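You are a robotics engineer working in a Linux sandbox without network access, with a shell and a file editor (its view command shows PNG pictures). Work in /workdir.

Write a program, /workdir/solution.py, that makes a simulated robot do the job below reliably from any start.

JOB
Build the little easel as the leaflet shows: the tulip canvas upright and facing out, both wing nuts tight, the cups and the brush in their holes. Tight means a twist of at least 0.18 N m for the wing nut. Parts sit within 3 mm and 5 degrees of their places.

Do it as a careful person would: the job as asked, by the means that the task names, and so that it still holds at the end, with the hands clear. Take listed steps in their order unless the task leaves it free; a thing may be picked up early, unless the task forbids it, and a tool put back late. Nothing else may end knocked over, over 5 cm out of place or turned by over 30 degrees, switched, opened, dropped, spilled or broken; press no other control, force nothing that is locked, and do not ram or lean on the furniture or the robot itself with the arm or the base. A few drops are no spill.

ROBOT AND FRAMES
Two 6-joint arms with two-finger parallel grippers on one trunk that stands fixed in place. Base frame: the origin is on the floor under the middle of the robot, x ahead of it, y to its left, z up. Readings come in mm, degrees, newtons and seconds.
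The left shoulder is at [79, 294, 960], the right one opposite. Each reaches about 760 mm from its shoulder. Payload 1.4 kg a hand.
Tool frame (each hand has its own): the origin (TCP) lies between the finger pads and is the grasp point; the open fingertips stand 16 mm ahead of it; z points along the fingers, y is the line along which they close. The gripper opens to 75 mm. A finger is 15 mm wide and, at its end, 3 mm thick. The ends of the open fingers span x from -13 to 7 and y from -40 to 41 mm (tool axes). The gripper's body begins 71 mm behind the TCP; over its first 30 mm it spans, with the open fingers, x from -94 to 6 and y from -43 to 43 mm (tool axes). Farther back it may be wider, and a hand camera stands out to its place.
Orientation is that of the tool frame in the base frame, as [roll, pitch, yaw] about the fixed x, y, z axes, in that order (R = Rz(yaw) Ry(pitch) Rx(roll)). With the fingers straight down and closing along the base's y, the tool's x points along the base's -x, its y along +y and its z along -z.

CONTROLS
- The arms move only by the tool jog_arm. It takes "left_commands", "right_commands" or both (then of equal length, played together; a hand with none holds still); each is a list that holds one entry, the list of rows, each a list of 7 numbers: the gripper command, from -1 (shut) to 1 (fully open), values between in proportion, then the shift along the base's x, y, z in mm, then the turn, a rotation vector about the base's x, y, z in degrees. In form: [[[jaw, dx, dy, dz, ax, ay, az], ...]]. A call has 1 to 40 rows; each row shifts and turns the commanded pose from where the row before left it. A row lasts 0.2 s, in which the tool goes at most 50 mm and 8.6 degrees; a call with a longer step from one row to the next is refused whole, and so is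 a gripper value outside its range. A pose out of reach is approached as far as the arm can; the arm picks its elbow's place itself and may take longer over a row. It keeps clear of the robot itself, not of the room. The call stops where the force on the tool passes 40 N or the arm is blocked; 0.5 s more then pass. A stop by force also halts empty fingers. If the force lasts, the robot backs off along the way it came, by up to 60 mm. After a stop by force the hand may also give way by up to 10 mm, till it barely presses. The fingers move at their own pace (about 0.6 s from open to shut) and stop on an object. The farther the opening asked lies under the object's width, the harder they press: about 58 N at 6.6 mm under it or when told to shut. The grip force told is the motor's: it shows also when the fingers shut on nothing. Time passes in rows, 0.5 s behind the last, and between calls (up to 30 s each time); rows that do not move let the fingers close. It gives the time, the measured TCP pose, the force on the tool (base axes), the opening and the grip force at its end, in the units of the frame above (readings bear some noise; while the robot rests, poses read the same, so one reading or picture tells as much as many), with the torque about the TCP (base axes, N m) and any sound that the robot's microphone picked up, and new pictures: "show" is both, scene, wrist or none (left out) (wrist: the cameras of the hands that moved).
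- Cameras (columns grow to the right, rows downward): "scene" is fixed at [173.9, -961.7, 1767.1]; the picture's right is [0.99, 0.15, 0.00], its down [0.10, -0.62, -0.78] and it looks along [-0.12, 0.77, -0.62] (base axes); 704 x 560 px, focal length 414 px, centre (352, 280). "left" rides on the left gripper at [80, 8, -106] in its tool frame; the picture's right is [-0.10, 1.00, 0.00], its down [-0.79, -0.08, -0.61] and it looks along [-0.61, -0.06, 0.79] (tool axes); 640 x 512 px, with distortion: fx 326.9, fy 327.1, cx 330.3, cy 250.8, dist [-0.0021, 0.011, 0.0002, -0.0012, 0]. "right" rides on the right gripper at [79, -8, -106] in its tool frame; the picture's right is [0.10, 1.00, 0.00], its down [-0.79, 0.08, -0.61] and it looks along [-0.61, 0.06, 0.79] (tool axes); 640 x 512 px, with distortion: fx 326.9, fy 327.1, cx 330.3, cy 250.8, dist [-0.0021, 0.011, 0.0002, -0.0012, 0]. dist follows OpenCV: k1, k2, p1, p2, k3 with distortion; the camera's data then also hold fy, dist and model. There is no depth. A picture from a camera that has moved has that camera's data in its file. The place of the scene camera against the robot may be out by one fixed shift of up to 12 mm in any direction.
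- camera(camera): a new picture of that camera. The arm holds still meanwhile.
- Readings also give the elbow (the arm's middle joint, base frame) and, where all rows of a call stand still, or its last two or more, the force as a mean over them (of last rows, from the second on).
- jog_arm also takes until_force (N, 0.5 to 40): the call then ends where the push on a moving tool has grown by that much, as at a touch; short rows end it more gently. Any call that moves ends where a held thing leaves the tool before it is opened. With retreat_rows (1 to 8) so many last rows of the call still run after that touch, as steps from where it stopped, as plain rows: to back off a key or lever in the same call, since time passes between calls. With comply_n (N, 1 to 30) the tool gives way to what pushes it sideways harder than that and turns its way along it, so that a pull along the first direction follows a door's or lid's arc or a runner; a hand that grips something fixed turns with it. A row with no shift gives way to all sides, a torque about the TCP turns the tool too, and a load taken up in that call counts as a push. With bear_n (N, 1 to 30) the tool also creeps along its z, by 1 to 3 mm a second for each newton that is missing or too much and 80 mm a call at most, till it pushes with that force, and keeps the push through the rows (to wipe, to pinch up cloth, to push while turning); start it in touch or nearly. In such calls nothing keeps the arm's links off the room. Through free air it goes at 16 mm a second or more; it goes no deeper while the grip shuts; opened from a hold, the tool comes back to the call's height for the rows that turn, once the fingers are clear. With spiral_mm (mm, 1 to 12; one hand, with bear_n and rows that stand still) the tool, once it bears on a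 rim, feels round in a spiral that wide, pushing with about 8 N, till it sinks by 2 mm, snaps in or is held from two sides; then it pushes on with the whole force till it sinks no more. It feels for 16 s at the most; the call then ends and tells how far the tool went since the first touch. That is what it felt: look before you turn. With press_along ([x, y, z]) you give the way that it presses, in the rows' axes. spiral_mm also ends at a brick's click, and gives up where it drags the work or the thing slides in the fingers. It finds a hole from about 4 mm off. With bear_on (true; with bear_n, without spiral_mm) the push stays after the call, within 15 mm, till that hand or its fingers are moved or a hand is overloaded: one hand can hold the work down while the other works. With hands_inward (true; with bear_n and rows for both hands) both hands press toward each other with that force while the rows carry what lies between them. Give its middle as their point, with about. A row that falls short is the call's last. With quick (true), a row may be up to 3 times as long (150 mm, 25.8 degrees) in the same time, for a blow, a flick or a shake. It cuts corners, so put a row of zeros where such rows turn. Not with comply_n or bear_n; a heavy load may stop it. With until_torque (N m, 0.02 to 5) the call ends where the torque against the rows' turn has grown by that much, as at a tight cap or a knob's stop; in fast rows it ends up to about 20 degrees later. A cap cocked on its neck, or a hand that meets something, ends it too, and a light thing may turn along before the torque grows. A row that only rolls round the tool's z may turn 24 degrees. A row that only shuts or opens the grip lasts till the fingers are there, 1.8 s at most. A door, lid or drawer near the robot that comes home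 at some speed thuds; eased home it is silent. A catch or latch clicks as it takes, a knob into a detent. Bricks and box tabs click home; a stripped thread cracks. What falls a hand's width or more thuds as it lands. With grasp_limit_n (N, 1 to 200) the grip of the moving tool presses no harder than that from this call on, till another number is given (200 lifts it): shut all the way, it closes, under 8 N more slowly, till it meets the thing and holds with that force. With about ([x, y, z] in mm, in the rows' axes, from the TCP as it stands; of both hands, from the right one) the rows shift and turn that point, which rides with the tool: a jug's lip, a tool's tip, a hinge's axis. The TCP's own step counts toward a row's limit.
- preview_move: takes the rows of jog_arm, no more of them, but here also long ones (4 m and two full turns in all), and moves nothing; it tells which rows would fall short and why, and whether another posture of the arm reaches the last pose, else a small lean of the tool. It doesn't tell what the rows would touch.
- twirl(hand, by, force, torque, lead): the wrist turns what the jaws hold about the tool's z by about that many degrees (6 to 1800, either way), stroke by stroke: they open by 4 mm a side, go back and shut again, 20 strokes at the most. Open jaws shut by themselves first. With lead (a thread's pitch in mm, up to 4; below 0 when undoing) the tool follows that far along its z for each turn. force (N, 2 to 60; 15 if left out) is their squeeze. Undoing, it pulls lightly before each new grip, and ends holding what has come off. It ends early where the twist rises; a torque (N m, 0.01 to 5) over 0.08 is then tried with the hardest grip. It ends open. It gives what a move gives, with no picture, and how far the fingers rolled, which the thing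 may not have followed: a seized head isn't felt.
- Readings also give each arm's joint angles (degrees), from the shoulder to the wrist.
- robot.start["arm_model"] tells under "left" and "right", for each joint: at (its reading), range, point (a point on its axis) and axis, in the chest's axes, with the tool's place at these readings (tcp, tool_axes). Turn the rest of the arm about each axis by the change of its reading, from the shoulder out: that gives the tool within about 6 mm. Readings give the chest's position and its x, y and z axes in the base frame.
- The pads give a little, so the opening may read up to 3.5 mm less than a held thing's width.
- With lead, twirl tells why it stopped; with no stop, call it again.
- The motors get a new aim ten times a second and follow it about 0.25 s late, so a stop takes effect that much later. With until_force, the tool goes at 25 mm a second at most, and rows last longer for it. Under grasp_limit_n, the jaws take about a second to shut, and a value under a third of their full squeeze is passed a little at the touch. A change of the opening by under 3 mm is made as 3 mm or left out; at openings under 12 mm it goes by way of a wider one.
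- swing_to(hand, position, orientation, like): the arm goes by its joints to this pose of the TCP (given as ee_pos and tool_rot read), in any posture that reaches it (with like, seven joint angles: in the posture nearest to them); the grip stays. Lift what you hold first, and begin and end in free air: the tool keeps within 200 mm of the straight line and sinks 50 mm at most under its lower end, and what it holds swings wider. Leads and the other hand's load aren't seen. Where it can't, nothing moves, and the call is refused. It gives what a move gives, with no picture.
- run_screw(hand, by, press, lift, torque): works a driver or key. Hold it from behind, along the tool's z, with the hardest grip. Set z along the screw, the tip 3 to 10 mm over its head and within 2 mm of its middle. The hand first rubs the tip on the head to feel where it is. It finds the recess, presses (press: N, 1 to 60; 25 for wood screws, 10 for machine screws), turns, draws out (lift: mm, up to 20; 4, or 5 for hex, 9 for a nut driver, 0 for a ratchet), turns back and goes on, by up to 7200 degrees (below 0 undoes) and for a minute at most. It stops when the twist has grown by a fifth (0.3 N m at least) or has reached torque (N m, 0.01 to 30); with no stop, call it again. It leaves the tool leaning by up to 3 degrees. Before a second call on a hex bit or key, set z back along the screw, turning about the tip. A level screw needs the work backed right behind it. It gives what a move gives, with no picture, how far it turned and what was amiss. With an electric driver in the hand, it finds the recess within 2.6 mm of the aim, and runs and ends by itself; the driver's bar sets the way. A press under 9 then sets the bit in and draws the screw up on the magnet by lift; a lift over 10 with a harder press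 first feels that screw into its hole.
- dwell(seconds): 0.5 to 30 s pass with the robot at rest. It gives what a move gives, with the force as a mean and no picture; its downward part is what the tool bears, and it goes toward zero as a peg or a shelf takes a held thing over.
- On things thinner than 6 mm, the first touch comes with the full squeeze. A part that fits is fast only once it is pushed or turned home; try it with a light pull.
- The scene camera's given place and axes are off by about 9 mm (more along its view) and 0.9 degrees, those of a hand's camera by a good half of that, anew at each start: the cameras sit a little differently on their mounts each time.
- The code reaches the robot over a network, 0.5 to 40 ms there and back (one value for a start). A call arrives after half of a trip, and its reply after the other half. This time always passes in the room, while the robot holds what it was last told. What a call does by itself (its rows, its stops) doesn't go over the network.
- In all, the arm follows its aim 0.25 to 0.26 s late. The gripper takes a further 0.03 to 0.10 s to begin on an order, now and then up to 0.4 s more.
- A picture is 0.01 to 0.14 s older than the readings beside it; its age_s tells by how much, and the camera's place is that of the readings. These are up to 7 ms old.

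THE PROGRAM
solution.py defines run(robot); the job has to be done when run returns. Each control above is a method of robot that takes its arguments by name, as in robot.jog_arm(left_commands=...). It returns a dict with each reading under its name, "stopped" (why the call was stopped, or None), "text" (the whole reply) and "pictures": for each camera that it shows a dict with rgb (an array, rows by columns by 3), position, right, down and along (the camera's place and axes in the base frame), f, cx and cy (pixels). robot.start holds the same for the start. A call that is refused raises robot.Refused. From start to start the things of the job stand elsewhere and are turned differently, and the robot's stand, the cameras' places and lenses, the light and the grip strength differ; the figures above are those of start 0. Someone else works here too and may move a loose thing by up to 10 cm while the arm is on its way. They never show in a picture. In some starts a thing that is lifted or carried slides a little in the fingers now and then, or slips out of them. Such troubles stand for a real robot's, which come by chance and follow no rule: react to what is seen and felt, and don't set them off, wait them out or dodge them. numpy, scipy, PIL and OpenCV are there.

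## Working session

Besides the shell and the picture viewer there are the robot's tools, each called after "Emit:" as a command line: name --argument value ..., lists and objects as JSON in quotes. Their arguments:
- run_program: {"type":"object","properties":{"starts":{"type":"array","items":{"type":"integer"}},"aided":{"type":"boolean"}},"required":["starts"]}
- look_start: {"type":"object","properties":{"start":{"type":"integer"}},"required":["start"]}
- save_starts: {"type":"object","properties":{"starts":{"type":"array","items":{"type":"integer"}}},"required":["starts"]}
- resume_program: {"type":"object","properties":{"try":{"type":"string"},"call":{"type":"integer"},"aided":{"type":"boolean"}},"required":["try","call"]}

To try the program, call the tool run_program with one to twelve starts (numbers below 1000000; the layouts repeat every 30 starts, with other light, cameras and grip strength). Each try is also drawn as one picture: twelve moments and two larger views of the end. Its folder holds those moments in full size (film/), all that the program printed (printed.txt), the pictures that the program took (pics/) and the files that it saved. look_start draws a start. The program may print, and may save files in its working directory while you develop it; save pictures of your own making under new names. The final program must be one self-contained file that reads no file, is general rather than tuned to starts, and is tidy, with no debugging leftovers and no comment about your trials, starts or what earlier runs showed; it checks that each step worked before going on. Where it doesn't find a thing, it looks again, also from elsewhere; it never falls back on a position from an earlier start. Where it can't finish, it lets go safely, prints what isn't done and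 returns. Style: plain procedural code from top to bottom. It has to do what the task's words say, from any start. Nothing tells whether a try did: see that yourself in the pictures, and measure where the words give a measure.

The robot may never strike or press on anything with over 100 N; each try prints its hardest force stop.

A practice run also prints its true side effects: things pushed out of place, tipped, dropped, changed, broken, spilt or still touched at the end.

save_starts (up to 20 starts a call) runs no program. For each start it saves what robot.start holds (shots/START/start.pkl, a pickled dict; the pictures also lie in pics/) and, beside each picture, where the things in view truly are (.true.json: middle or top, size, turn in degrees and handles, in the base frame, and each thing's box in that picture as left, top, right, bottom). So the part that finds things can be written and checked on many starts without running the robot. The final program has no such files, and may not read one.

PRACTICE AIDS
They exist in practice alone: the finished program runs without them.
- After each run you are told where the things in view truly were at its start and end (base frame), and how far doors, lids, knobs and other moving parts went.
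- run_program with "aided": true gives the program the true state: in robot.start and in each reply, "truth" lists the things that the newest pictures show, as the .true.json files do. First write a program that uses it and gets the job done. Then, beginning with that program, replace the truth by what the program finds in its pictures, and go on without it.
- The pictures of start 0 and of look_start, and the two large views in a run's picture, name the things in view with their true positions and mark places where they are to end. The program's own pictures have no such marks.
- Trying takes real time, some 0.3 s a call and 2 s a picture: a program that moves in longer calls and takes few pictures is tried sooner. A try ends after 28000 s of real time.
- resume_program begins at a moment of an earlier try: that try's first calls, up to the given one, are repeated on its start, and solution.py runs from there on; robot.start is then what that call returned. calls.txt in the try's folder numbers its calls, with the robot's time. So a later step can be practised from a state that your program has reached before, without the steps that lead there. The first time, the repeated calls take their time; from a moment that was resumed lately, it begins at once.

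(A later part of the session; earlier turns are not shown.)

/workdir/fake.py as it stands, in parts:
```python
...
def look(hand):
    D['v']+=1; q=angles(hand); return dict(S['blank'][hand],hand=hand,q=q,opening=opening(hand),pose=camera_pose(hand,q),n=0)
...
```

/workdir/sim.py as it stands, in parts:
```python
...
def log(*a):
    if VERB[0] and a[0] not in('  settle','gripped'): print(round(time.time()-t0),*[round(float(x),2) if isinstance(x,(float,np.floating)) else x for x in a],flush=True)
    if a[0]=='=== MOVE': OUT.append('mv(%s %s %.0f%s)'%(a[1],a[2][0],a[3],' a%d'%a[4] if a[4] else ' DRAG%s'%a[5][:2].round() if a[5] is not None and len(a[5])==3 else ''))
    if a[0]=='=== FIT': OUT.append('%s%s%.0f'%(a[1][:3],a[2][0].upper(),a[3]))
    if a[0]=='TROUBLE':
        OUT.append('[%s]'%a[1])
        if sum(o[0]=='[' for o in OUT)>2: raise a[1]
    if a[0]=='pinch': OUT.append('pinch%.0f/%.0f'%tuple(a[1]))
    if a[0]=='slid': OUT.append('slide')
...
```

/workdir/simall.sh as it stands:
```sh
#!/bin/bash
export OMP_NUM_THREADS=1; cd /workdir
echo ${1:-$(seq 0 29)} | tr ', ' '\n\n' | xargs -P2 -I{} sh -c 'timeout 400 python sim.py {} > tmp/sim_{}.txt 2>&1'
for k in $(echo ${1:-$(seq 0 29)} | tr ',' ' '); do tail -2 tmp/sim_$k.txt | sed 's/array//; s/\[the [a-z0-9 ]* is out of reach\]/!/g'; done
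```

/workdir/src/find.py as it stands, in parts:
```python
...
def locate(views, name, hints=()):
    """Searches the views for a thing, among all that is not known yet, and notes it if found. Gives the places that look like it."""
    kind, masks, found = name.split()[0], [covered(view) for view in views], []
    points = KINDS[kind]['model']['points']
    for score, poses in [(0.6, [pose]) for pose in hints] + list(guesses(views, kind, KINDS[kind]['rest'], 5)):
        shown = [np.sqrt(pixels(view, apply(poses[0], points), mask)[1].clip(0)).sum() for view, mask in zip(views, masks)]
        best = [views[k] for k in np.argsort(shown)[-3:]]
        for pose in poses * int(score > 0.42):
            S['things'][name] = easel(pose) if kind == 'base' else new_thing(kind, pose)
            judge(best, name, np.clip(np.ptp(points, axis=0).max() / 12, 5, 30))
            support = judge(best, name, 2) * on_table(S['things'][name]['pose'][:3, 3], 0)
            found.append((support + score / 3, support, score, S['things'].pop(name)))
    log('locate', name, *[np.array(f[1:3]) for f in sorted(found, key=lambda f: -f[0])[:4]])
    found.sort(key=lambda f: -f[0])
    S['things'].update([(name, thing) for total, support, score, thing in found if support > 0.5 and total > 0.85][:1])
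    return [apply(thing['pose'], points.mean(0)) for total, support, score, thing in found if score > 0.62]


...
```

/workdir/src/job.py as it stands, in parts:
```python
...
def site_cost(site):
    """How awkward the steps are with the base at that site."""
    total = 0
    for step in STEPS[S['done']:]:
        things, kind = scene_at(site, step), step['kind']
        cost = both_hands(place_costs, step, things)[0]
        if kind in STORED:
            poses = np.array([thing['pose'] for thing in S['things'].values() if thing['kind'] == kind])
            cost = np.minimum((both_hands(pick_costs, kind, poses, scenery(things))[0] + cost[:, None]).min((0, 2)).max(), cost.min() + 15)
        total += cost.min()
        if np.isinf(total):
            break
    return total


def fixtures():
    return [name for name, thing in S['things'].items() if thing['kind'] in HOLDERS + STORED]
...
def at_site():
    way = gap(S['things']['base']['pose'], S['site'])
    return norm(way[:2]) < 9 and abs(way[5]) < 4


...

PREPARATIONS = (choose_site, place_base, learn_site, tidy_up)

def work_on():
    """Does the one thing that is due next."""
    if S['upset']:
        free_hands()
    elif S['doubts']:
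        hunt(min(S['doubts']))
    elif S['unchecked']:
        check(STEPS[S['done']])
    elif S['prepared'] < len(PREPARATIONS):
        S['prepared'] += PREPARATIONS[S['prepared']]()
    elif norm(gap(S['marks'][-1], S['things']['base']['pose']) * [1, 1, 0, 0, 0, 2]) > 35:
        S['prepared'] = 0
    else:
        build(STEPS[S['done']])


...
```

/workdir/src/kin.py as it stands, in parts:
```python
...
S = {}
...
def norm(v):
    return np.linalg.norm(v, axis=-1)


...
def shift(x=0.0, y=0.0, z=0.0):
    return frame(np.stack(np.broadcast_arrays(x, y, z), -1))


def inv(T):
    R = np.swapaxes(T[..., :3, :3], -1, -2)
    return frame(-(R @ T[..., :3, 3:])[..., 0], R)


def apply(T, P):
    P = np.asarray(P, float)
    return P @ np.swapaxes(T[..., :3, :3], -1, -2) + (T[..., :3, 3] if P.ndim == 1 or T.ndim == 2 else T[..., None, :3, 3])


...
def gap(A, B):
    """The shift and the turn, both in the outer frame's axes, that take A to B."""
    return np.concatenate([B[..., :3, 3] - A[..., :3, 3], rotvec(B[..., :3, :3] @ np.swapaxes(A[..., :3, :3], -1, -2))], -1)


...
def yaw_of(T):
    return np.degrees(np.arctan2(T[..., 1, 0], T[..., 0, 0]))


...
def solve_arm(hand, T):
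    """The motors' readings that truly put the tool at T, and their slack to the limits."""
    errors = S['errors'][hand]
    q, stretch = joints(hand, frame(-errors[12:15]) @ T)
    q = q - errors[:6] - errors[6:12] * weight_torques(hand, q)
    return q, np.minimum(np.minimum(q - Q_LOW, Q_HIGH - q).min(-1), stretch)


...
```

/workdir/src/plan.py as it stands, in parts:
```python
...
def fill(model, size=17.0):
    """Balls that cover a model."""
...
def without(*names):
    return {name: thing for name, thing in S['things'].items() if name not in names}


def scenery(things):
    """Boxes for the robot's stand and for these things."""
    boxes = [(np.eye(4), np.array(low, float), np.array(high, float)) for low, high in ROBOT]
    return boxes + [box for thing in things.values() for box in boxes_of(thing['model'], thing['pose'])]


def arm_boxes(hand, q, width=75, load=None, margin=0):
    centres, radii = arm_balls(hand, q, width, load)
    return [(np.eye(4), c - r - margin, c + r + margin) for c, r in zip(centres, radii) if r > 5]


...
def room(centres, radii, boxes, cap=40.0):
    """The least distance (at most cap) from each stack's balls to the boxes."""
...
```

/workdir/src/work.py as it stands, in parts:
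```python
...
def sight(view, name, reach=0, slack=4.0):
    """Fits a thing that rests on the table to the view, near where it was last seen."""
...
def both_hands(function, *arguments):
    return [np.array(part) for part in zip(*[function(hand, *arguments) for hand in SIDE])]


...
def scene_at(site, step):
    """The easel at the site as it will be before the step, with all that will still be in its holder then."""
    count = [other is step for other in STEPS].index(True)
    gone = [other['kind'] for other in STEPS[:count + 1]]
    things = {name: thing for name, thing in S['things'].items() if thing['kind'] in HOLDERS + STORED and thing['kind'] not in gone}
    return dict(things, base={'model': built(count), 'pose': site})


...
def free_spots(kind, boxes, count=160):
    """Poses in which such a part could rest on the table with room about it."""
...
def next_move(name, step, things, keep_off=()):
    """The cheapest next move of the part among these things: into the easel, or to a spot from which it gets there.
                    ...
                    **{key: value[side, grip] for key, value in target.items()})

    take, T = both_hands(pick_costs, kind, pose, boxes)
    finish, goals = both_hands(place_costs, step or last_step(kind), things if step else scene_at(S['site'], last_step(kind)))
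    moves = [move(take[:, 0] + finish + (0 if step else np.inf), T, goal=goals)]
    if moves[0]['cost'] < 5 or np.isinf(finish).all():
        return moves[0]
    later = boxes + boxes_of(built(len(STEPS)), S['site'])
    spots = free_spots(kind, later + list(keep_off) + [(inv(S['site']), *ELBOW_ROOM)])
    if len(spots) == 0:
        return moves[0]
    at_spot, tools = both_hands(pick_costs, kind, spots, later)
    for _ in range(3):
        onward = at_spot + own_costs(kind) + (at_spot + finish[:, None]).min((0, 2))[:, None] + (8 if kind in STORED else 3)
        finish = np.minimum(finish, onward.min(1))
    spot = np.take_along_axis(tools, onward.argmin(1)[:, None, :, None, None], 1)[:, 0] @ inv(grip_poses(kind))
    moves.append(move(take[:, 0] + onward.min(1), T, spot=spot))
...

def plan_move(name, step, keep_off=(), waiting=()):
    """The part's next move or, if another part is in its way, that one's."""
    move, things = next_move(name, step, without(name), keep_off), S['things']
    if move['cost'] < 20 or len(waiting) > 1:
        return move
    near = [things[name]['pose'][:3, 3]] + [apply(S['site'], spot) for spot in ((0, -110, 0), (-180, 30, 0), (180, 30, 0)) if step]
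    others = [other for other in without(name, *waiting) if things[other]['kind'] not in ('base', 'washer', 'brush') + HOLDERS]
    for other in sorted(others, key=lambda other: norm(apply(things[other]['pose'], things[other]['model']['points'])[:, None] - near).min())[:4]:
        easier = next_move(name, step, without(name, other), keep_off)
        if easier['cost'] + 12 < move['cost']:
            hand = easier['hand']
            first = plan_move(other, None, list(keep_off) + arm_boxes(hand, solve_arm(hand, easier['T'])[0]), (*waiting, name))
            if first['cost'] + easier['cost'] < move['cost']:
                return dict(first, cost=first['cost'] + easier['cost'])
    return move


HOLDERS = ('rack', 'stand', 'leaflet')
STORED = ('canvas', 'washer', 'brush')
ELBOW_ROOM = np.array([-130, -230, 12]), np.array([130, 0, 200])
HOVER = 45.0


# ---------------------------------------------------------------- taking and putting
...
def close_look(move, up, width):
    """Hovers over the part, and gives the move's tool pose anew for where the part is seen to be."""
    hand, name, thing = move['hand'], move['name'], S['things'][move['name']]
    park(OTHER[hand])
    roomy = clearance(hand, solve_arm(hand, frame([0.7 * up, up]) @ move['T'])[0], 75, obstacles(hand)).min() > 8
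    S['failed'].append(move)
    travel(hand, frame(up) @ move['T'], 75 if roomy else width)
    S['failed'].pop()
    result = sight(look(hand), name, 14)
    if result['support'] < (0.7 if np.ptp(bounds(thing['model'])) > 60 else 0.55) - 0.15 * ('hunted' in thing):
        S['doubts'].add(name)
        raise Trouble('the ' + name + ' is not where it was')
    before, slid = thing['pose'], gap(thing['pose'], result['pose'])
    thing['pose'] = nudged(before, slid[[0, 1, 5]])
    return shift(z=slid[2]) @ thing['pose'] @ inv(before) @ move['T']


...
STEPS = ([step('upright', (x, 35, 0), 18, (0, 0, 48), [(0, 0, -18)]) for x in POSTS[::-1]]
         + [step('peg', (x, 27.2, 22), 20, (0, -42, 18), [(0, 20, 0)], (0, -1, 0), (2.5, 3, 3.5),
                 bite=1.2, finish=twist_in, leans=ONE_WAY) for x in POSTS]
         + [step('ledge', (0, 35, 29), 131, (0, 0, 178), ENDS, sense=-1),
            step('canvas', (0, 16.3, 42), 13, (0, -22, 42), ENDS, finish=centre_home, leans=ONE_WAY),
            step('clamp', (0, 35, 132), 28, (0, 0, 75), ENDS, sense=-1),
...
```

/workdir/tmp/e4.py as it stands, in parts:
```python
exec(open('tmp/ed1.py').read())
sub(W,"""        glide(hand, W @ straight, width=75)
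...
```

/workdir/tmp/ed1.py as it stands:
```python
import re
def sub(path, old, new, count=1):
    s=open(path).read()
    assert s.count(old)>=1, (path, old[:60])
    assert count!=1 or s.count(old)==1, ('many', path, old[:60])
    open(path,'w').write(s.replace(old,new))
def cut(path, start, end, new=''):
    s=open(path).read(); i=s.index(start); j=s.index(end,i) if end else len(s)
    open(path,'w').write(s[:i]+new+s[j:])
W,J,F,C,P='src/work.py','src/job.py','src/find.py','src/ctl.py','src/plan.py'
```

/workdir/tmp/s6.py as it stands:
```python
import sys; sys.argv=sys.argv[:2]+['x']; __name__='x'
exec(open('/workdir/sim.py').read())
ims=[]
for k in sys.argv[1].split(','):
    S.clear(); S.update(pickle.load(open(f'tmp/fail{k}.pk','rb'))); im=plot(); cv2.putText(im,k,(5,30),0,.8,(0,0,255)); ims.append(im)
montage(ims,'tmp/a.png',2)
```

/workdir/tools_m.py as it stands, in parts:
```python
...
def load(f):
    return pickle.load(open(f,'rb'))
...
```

```bash
cd /workdir && ./simall.sh
```

```text
0 (([435.,  16.]), -90) slide mv(peg 2 r 16 a-16) uprL1 uprL1 pegR5 pinch3/inf mv(ledge r 17) mv(peg 1 l 9) pegR4 pinchinf/3 ledR4 canL6 claL5 croR3 wasR4 wasR3 nutL4 mv(nut 1 r 16 a-35) nutR3 cupR1 cupL2 bruR1 21s
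1 (([405., -45.]), -90) mv(cup 1 l 5) mv(nut 2 r 7) slide slide mv(peg 2 r 18 a-25) mv(ledge r 14 a-16) uprL1 uprL1 pegR4 pinch3/inf pegR5 pinchinf/3 ledR3 canL4 claL2 croR2 wasR3 wasR3 nutR2 nutR3 cupR1 cupL1 bruR1 31s
2 (([390.,  16.]), -90) mv(crossbar l 6) mv(peg 1 r 9) slide uprL1 uprL1 pegR3 pinch2/inf mv(ledge r 12) pegL4 pinchinf/3 ledR4 canL2 mv(clamp l 8) claL2 croL2 wasR3 wasR3 mv(nut 1 r 7) nutR3 nutR3 cupR2 cupR2 bruR1 28s
3 (([434., -30.]), -92) mv(clamp r 14) mv(crossbar r 11 a8) mv(peg 2 l 10) uprL1 uprL2 pegL4 pinch3/inf mv(ledge r 15) pegR4 pinchinf/3 ledL4 canL2 claR4 croR2 wasR3 wasR3 mv(nut 1 r 8) nutL3 mv(nut 2 r 8) nutR2 cupL1 cupR1 bruR1 19s
4 (([435.,  16.]), -90) slide mv(peg 1 l 13 a8) uprL1 uprL2 pegL4 pinch3/inf mv(peg 2 l inf) ! mv(peg 2 l inf) ! mv(peg 2 l inf) ! FAILED the peg 2 is out of reach 12s
5 (([407., 197.]), -70) slide mv(nut 2 l 7) uprL1 mv(upright 2 l 16 DRAG[-7. 39.]) uprL2 [no free way for the left arm] uprL3 [no free way for the left arm] uprL4 [no free way for the left arm] FAILED no free way for the left arm 30s
6 (([405.,  -5.]), -100) mv(cup 2 r 5) mv(peg 1 l 9) slide slide uprL1 uprL2 pegL4 pinch3/inf mv(peg 2 l inf) ! mv(peg 2 l inf) ! mv(peg 2 l inf) ! FAILED the peg 2 is out of reach 30s
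7 (([420.,  16.]), -90) slide uprL1 uprL2 pegL5 pinch3/inf mv(peg 2 l inf) ! mv(peg 2 l inf) ! mv(peg 2 l inf) ! FAILED the peg 2 is out of reach 14s
8 (([435., -77.]), -110) mv(upright 1 l 6) mv(peg 2 l 9) mv(nut 1 r 7) mv(nut 2 r 6) slide slide mv(crossbar r 18 DRAG[-146. -122.]) uprL2 uprL2 pegL4 pinch3/inf mv(ledge r 18) mv(peg 1 r 9) pegL4 pinchinf/3 ledR4 mv(canvas l 14 a3) canR3 mv(clamp l 7) claR2 croR2 wasR3 wasR3 nutR3 nutR2 cupR1 cupL1 bruR1 45s
9 (([420., -36.]), -90) mv(peg 1 l 8) mv(peg 2 l 9) slide uprL1 uprL1 pegL4 pinch3/inf mv(ledge r 11) pegL4 pinchinf/3 ledR3 canL6 claL2 croR3 wasR3 wasR3 nutL3 nutR3 cupL1 cupR1 bruR1 24s
10 (([390.,  97.]), -70) mv(peg 1 r 9) slide uprL1 uprL2 pegR5 pinch3/inf mv(peg 2 l 9) pegL4 pinchinf/3 mv(ledge r 8) ledL4 canL1 claL2 mv(crossbar r 7) croL3 wasR5 wasR4 mv(nut 2 r 18 DRAG[100. -84.]) nutL5 mv(nut 1 r 17 DRAG[ 20. -35.]) mv(nut 1 r 7) nutL2 cupR1 cupL1 bruR1 41s
11 (([392.,  69.]), -90) uprL1 mv(upright 2 l 11 a16) uprL2 mv(peg 1 r 9) pegL4 pinch3/inf mv(ledge r 16) mv(peg 2 l 9) pegR4 pinchinf/3 ledR4 canL1 claL2 croR4 wasR4 wasR3 nutL3 mv(nut 2 l 8) nutL2 cupL1 cupR2 bruR1 21s
12 (([405.,  16.]), -90) slide mv(peg 2 r 15 a-16) uprL1 uprL2 pegR4 pinch3/inf mv(crossbar r 17) mv(peg 1 r 12) pegR5 pinchinf/3 ledR4 canL1 claL2 croR2 wasR3 wasR3 mv(nut 1 r 7) nutL2 mv(nut 2 l 8) nutR3 cupL1 cupR2 bruR1 21s
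13 (([390., -76.]), -90) mv(crossbar r 6) mv(nut 1 r 7) mv(nut 2 r 7) slide mv(peg 2 r 14 a-16) uprL1 uprL1 pegR4 pinch3/inf mv(peg 1 l 8) pegL3 pinchinf/2 ledR4 mv(canvas l 13 a3) canL2 claL3 croR2 wasR3 wasR3 nutR2 nutR2 cupR2 cupR2 bruR1 32s
14 (([435., -16.]), -90) mv(cup 1 r 5) slide mv(peg 2 l 13 a8) uprL1 uprL2 pegL4 pinch3/inf mv(ledge r 20) mv(peg 1 l 9) pegL4 pinchinf/3 ledR4 canL2 claL3 croL3 wasR3 wasR3 nutL3 mv(nut 2 l 8) nutR2 cupR1 cupR1 bruR1 25s
15 (([431., 117.]), -90) uprL1 uprL2 mv(peg 1 r 9) pegL4 pinch3/inf mv(ledge r 18) mv(peg 2 l 10) pegR4 pinchinf/3 ledR4 canL2 claL2 mv(crossbar r 7) croL2 mv(washer 2 r 13) wasL3 wasR4 mv(nut 1 r 7) nutL2 mv(nut 2 r 7) nutL2 cupL1 cupR1 bruR1 34s
16 (([390.,  16.]), -90) mv(ledge r 8) slide mv(nut 1 l 8) uprL1 uprL1 mv(peg 1 l 9) pegR4 pinch2/inf mv(cup 1 r 17) mv(peg 2 l 12 a8) pegR4 pinchinf/3 ledR4 canL2 claL2 croR2 wasR3 wasR3 nutL3 mv(nut 2 l 8) nutL2 cupR1 cupR2 bruR1 32s
17 (([ 392., -116.]), -70) mv(clamp l 6) mv(nut 2 r 7) slide uprL2 mv(upright 2 l 17 DRAG[ 40. -69.]) mv(upright 2 l 6) uprL1 mv(peg 1 r 9) pegL4 pinch3/inf mv(peg 2 r 10) pegR4 pinchinf/2 mv(ledge r 8) ledL4 canL2 claL2 croR4 wasR3 wasR4 nutR3 mv(nut 1 r 8) nutR3 cupR1 cupR2 bruR1 40s
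18 (([403., -97.]), -100) mv(ledge r 8) mv(crossbar r 6) mv(cup 1 r 5) slide slide uprL1 uprL1 pegL4 pinch3/inf mv(peg 1 r 12 a-8) pegR3 pinchinf/1 ledR3 mv(canvas l 19 a10) canL3 claL3 croR2 wasR3 wasR3 nutR2 nutR3 cupR1 cupR1 bruR1 35s
19 (([390.,  36.]), -90) mv(peg 1 r 9) mv(peg 2 l 9) mv(nut 1 r 7) mv(nut 2 r 6) slide uprL1 uprL1 pegL3 pinch1/inf pegL4 pinchinf/3 mv(ledge r 9) ledL4 canL2 claL4 croR2 wasR3 wasR3 nutR3 nutR2 cupR1 cupR1 bruR1 35s
20 (([420., -56.]), -100) mv(cup 1 l 5) mv(peg 1 r 9) slide uprL1 uprL2 pegR4 pinch3/inf mv(canvas l 30) mv(peg 2 l 20 DRAG[ -65. -113.]) mv(peg 2 r 15 a8) pegL5 pinchinf/3 mv(ledge r 44 DRAG[-38.  14.]) mv(ledge r 14 a16) ledR4 canL2 claL3 croR2 wasR3 wasR3 nutR3 nutR2 cupL1 cupR1 bruR1 62s
21 (([420., -36.]), -90) slide slide uprL1 uprL2 pegL5 pinch3/inf mv(peg 2 l inf) ! mv(peg 2 l inf) ! mv(peg 2 l inf) ! FAILED the peg 2 is out of reach 18s
22 (([405., -25.]), -110) mv(upright 2 l 6) mv(cup 1 l 5) mv(peg 2 l 9) mv(nut 2 r 6) slide slide uprL1 uprL2 pegL4 pinch3/inf pegR5 pinchinf/3 mv(ledge r 9) ledR4 mv(canvas l 17 a10) canL2 claL3 croR2 wasR3 wasR3 nutR3 nutR2 cupL1 cupR1 bruR1 41s
23 (([387.,  20.]), -91) uprL1 uprL2 pegL4 pinch3/inf pegL4 pinchinf/3 mv(ledge r 8) ledR4 canL1 claL2 croL2 wasR3 wasR3 nutL3 nutL3 cupR2 cupR1 bruR1 17s
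24 (([420., -85.]), -80) mv(clamp l 7) mv(cup 1 r 5) mv(nut 1 r 7) slide uprL1 uprL1 mv(peg 1 l 10) pegR4 pinch3/inf mv(peg 2 l 12) pegR5 pinchinf/3 mv(ledge r 8) ledL4 canL2 claL2 croR3 wasR3 wasR4 nutL3 nutR3 cupL1 cupR1 bruR1 41s
25 (([390., -56.]), -90) mv(peg 2 l 9) slide uprL1 uprL1 pegL4 pinch3/inf mv(peg 2 l inf) ! mv(peg 2 l inf) ! mv(peg 2 l inf) ! FAILED the peg 2 is out of reach 16s
26 (([ 420., -137.]), -110) mv(cup 1 r 5) mv(peg 1 r 8) mv(peg 2 l 10) mv(nut 2 r 7) slide uprL2 uprL2 pegR4 pinch3/inf pegL4 pinchinf/2 ledR4 mv(canvas l 18 a10) canR2 claR6 croR2 wasR3 wasR3 nutR2 nutR3 cupR1 cupR1 bruR1 35s
27 (([414., 218.]), -70) mv(clamp l 6) slide uprL1 uprL2 pegL5 pinch3/inf mv(peg 1 r 9) pegL5 pinchinf/4 ledL5 canL2 claL2 croL3 wasL3 wasL4 nutL3 nutL3 cupL1 cupR1 bruR1 23s
28 (([403., 138.]), -70) slide uprL1 mv(upright 2 l 16 DRAG[61. 51.]) uprL1 mv(peg 2 l 9) pegL5 pinch3/inf mv(peg 1 l inf) ! mv(peg 1 l inf) ! mv(peg 1 l inf) ! FAILED the peg 1 is out of reach 21s
29 (([420.,  56.]), -80) mv(nut 2 l 7) slide mv(nut 1 r 12 a-16) uprL1 uprL1 pegL5 pinch3/inf mv(crossbar l 16) mv(peg 2 r 8) pegL4 pinchinf/3 ledR4 mv(canvas l 12 a3) canL1 mv(clamp l 43 DRAG[-75. -27.]) mv(clamp l 13 a16) claL2 croL2 wasR5 wasR4 nutL2 nutR3 cupL1 cupL2 bruR1 39s
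```

```bash
cd /workdir && cat > tmp/e1.py <<'E'
exec(open('tmp/ed1.py').read())
cut(W,"def plan_move","HOLDERS =",'''def plan_move(name, step, keep_off=(), waiting=()):
    """The part's next move or, if other parts are in its way, the next move of one of these."""
    move, things = next_move(name, step, without(name), keep_off), S['things']
    if move['cost'] < 20 or len(waiting) > 1:
        return move
    near = [things[name]['pose'][:3, 3]] + [apply(S['site'], spot) for spot in ((0, -110, 0), (-170, 30, 0), (170, 30, 0)) if step]
    others = [other for other in without(name, *waiting) if things[other]['kind'] not in ('base', 'washer', 'brush') + HOLDERS]
    blockers = sorted(others, key=lambda other: norm(apply(things[other]['pose'], things[other]['model']['points'])[:, None] - near).min())[:6]
    easier = next_move(name, step, without(name, *blockers), keep_off)
    if not easier['cost'] + 12 < move['cost']:
        return move
    for other in blockers[::-1]:
        fewer = [blocker for blocker in blockers if blocker != other]
        trial = next_move(name, step, without(name, *fewer), keep_off) if fewer else move
        if trial['cost'] < easier['cost'] + 8:
            blockers, easier = fewer, trial
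    keep_off = list(keep_off) + arm_boxes(easier['hand'], solve_arm(easier['hand'], easier['T'])[0])
    firsts = [plan_move(other, None, keep_off, (*waiting, name)) for other in blockers]
    moves = [dict(first, cost=first['cost'] + easier['cost'] + 8 * (len(blockers) - 1)) for first in firsts]
    return min([move] + moves, key=lambda option: option['cost'])


''')
sub(W,"ELBOW_ROOM = np.array([-130, -230, 12]), np.array([130, 0, 200])","""# What the hands need free round the easel: before it, and at its sides till the pegs are in.
ELBOW_ROOM = np.array([[(-130, -230, 12), (130, 0, 200)], [(-215, -70, -8), (215, 130, 200)]])""")
sub(W,"    spots = free_spots(kind, later + list(keep_off) + [(inv(S['site']), *ELBOW_ROOM)])","""    pegs_due = any(other['kind'] == 'peg' for other in STEPS[S['done']:])
    spots = free_spots(kind, later + list(keep_off) + [(inv(S['site']), *box) for box in ELBOW_ROOM[:1 + pegs_due]])""")
sub(W,"sight(look(hand), name, 14)","sight(look(hand), name, 21)")
E
python tmp/e1.py; ./simall.sh 4,6,7,21,25,28; grep -v " fit " runs/038_start27/log.txt | grep "peg" | cut -c1-900; python sim.py 5 v | tail -12 | cut -c1-200
```

```text
4 (([435.,  16.]), -90) slide mv(peg 1 l 13 a8) uprL1 uprL2 pegL4 pinch3/inf mv(crossbar r 23) mv(ledge r 18) mv(peg 2 r 8) pegL4 pinchinf/3 ledL3 mv(canvas l 12 a3) canL1 claL2 croR2 wasR4 wasR3 nutL3 nutR3 cupR1 cupR1 bruR1 26s
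6 (([405.,  -5.]), -100) mv(cup 2 r 5) mv(peg 1 l 9) slide slide uprL1 uprL2 pegL4 pinch3/inf mv(cup 1 r 17) mv(ledge r 14) pegL4 pinchinf/3 ledL3 canL2 claL3 croR2 wasR3 wasR3 nutL3 nutL3 cupR1 cupR1 bruR1 40s
7 (([420.,  16.]), -90) slide uprL1 uprL2 pegL5 pinch3/inf mv(crossbar r 23) mv(ledge r 17) mv(peg 2 l 9) pegL4 pinchinf/3 ledR4 canL1 claL3 croR2 wasR4 wasR3 nutL3 nutL3 cupR1 cupR1 bruR1 25s
21 (([420., -36.]), -90) slide slide uprL1 uprL2 pegL5 pinch3/inf mv(cup 1 r 22) mv(ledge r 18) mv(peg 2 r 8) pegL4 pinchinf/3 ledL4 canL2 claL3 croR2 wasR3 wasR3 nutL3 nutR3 cupR1 cupR3 bruR1 32s
25 (([390., -56.]), -90) mv(peg 2 l 9) slide uprL1 uprL1 pegL4 pinch3/inf mv(cup 1 r 9) pegL4 pinchinf/3 ledR4 mv(canvas l 12 a3) canL1 claL2 mv(crossbar r 13 a25) croR2 wasR3 wasR3 mv(nut 1 l 7) nutL2 mv(nut 2 l 7) nutR2 cupR1 cupR1 bruR1 30s
28 (([403., 138.]), -70) slide uprL1 mv(upright 2 l 16 DRAG[61. 51.]) uprL1 mv(peg 2 l 9) pegL5 pinch3/inf mv(peg 1 l inf) ! mv(peg 1 l inf) ! mv(peg 1 l inf) ! FAILED the peg 1 is out of reach 21s
[44] locate peg 1 [0.59 1.23] [0.61 0.89] [0.5  0.85] [0.46 0.89]
[44] locate peg 2 [0.87 0.56] [0.61 0.89] [0.65 0.62] [0.46 0.89]
[44] things {'base': [433.0, 223.0, 5.0], 'leaflet': [584.0, 82.0, -90.0], 'ledge': [387.0, -139.0, -87.0], 'rack': [470.0, -34.0, -1.0], 'brush': [470.0, -34.0, -1.0], 'washer 1': [469.0, -89.0, -1.0], 'washer 2': [469.0, -134.0, -1.0], 'clamp': [393.0, 409.0, 83.0], 'upright 1': [311.0, 354.0, 90.0], 'upright 2': [202.0, 395.0, 84.0], 'crossbar': [535.0, -37.0, -94.0], 'stand': [482.0, 406.0, 89.0], 'canvas': [482.0, 406.0, -91.0], 'cup 1': [483.0, -214.0, -90.0], 'cup 2': [258.0, 188.0, 75.0], 'peg 1': [265.0, -54.0, 103.0], 'peg 2': [314.0, 514.0, 3.0], 'nut 1': [346.0, 84.0, 101.0], 'nut 2': [346.0, 84.0, 101.0]}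 [[ 142. -434.]
19 === MOVE upright 2 left 16.17 0.0 [-6.95 39.39  0.  ]
19 dragged [-6.95 39.39  0.  ] [-8.52 58.44 -0.    0.    0.   -0.  ]
19 === FIT upright 2 left 1.56
19 lifted [-0.05 -0.73  0.73 -0.21  0.01  0.02]
23 TROUBLE no free way for the left arm
23 === FIT upright 2 left 2.89
23 lifted [-0.04 -0.75  0.61 -0.2  -0.    0.02]
26 TROUBLE no free way for the left arm
26 === FIT upright 2 left 3.5
26 lifted [-0.06 -0.84  0.98 -0.27  0.02  0.03]
30 TROUBLE no free way for the left arm
5 (array([407., 197.]), -70) slide mv(nut 2 l 7) uprL1 mv(upright 2 l 16 DRAG[-7. 39.]) uprL2 [no free way for the left arm] uprL3 [no free way for the left arm] uprL4 [no free way for the left arm] F
```

```bash
cd /workdir && cat > tmp/e1.py <<'E'
exec(open('tmp/ed1.py').read())
sub(F,"""            found.append((support + score / 3, support, score, S['things'].pop(name)))""","""            thing = S['things'].pop(name)
            inside = room(apply(thing['pose'], fill(thing['model'], 8)[:, None, :3]), np.zeros(1), scenery(S['things'])) < 0
            if inside.mean() < 0.25 or any(pose is hint for hint in hints):
                found.append((support + score / 3, support, score, thing))""")
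E
python tmp/e1.py; export OMP_NUM_THREADS=1; python tmp/g1.py runs/038_start27 & cat > tmp/s7.py <<'E'
import sys; args=sys.argv[1:]; __name__='x'
exec(open('/workdir/sim.py').read())
S.clear(); S.update(pickle.load(open(f'tmp/fail{args[0]}.pk','rb'))); step=STEPS[S['done']]
print(S['done'],S['site'][:2,3],yaw_of(S['site']))
fx={n:t for n,t in S['things'].items() if t['kind'] in HOLDERS+STORED+('base',)}
for th in (fx,S['things']): print(both_hands(place_costs,step,th)[0].min(1),both_hands(pinch_costs,step,th,4)[0])
for n in without(*fx):
    print(n,both_hands(place_costs,step,dict(fx,x=S['things'][n]))[0].min(1),round(plan_move(n,None)['cost'],1))
E
python tmp/s7.py 28; python tmp/s6.py 28,5; wait
```

```text
3 [403.46 137.62] -70.00849081546812
[inf inf] [inf inf]
[inf inf] [inf inf]
ledge [inf inf] 8.1
clamp [inf inf] 6.0
crossbar [inf inf] 10.8
cup 1 [inf inf] 5.3
cup 2 [inf inf] 5.0
peg 1 [inf inf] inf
nut 1 [inf inf] 6.7
nut 2 [inf inf] 6.6
038_start27 missing [] ['nut 2 off 4'] [ 142. -434.  834.  764.] 34s 326MB
     lea0.81/0.59 led0.91/1.16 rac0.67/1.17 cla0.95/1.48 upr0.74/1.53 upr0.84/1.09 cro0.94/1.29 sta0.90/1.02 cup0.76/1.16 cup0.74/1.04 peg0.59/1.23 peg0.61/0.89 nut0.60/1.19 nut0.63/1.11
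```

View /workdir/tmp/a.png

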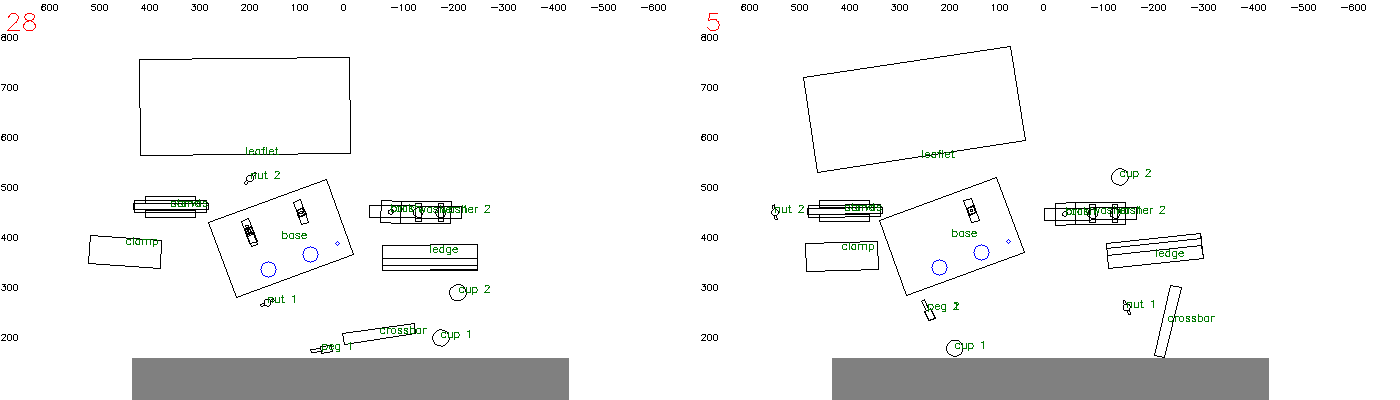

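```bash
cd /workdir && cat > tmp/e1.py <<'E'
exec(open('tmp/ed1.py').read())
sub(J,"""        total += cost.min()
        if np.isinf(total):
            break
""","""        total += cost.min()
        if np.isinf(total):
            break
        if kind == 'peg':
            beside = [scene_at(site @ shift(x, y), step) for x, y in ((6, 0), (-6, 0), (0, 6), (0, -6))]
            total += 4 * sum(np.isinf(both_hands(pinch_costs, step, scene, 4)[0].min()) for scene in beside)
""")
sub(J,"    return norm(way[:2]) < 9 and abs(way[5]) < 4","    return norm(way[:2]) < 9 and abs(way[5]) < 4 and np.isfinite(site_cost(S['things']['base']['pose']))")
sub(J,"""    elif norm(gap(S['marks'][-1], S['things']['base']['pose']) * [1, 1, 0, 0, 0, 2]) > 35:
""","""    elif has_strayed():
""")
sub(J,"PREPARATIONS = (",'''def has_strayed():
    """True if the easel has been pushed far from its site, or to where a step can't be done."""
    W = S['things']['base']['pose']
    away = norm(gap(S['marks'][-1], W) * [1, 1, 0, 0, 0, 2])
    return away > 35 or away > 2 and np.isinf(site_cost(W))


PREPARATIONS = (''')
sub('sim.py',"VERB[0] and a[0] not in('  settle','gripped')","VERB[0] and a[0] not in('  settle','gripped','lifted')")
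E
python tmp/e1.py; export OMP_NUM_THREADS=1; python sim.py 28 v > tmp/o1 & python sim.py 5 v | cut -c1-700 | head -12; wait; head -1 tmp/o1; tail -1 tmp/o1
```

```text
8 sites [407. 169.] -91: inf [415. 200.] -90: inf [430. 180.] -90: inf [415. 160.] -90: inf [385. 160.] -100: inf [400. 140.] -70: inf [400. 180.] -90: inf [385. 200.] -90: inf [430. 160.] -70: inf [400. 200.] -70: 43.9 [430. 180.] -100: inf [415. 180.] -70: inf [415. 160.] -100: inf [400. 180.] -100: inf [385. 200.] -100: inf [385. 140.] -110: inf [385. 140.] -70: inf [385. 160.] -90: inf [430. 180.] -110: inf [430. 160.] -80: inf [415. 200.] -100: inf [415. -80.] -90: 88.1 [400. 180.] -110: inf [385. 180.] -80: inf [385. 160.] -110: inf [385. 220.] -70: 40.9 [430. 200.] -90: inf [400. 160.] -80: inf [415. 200.] -110: inf [430. 180.] -70: inf [385. 200.] -110: inf [430. 160.] -100: inf [385
11 slide plan 13.42 [407.39 169.11 377.47 182.07 385.   220.  ] ['clamp', 'peg 1', 'peg 2'] [('left', 31, np.float64(2.4))]
15 === MOVE clamp left 6.05 0.0 [397.95 564.45]
18 slide plan 10.42 [407.39 169.11 377.47 182.07 385.   220.  ] ['peg 1', 'peg 2'] [('left', 31, np.float64(2.4))]
19 === MOVE peg 1 left 9.31 0.0 [342.36 491.64]
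22 slide plan 7.42 [407.39 169.11 377.47 182.07 385.   220.  ] ['peg 2'] [('left', 31, np.float64(2.4))]
23 === MOVE peg 2 left 9.22 0.0 [242.63 -48.73]
26 slide plan 4.42 [407.39 169.11 377.47 182.07 385.   220.  ] [] [('left', 31, np.float64(2.4))]
26 slid [ 7.17 -2.91  7.11 -0.65 -1.44 -0.01]
31 === FIT upright 1 left 1.45
35 === MOVE upright 2 left 16.09 0.0 [61.28 51.42  0.  ]
35 dragged [61.28 51.42  0.  ] [57.27 62.27 -0.    0.    0.   -0.  ]
8 sites [399. 124.] -93: inf [415. 100.] -90: inf [385. 100.] -90: inf [430. 120.] -80: inf [400. 120.] -90: inf [400. 100.] -70: inf [415. 140.] -90: inf [400. 140.] -70: 42.7 [385. 160.] -100: inf [385.  80.] -110: inf [415. 120.] -70: inf [400. 120.] -100: inf [385. 160.] -70: 36.3 [430. 100.] -70: inf [400. 160.] -110: inf [385. 140.] -110: inf [385. 100.] -80: inf [430. 120.] -110: inf [385. 100.] -110: inf [385. 160.] -80: inf [430. 100.] -80: inf [385. 140.] -100: inf [415. 140.] -110: inf [400. 140.] -80: inf [385. 120.] -70: inf [430. 140.] -90: inf [400. 100.] -110: inf [ 430. -120.] -90: inf [385. 200.] -70: 40.9 [415. 100.] -80: inf [430. 120.] -70: inf [400. 160.] -70: 41.3 [430. 120.] -100: inf [385. 120.] -80: inf [385. 160.] -110: inf [ 430. -120.] -100: inf [400. 100.] -80: inf [415. 140.] -100: inf [385. 120.] -110: inf [ 430. -140.] -80: 101.5
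28 (array([392., 156.]), -70) slide uprL1 mv(upright 2 l 16 DRAG[61. 51.]) uprL1 mv(peg 2 l 9) pegL5 pinch3/inf mv(peg 1 r 19 DRAG[ 75. -27.]) pegR4 pinchinf/3 ledL5 canL1 claL5 mv(crossbar l 11 a8) croL2 wasL3 wasL4 nutL2 nutL3 cupL2 cupR2 bruR1 29s
```

```bash
cd /workdir && ls && wc -l src/*.py
```

```text
build.sh
dev.py
fake.py
jc.py
layouts
lg.sh
lint.py
pics
runs
sf.py
shots
sim.py
simall.sh
solution.py
src
src_bak1
src_bak2
src_old
start0
tmp
tools_m.py
zoom.py
   222 src/ctl.py
    28 src/dev0.py
    29 src/dev1.py
    65 src/dev2.py
    21 src/dev3.py
     9 src/dev4.py
    42 src/devlog.py
   259 src/find.py
   326 src/job.py
   184 src/kin.py
    61 src/models.py
    54 src/parts.py
   116 src/plan.py
    20 src/t1.py
    59 src/t2.py
    24 src/t3.py
    16 src/t4.py
     7 src/t5.py
    33 src/t6.py
    53 src/t7.py
   258 src/vis.py
   920 src/work.py
  2806 total
```

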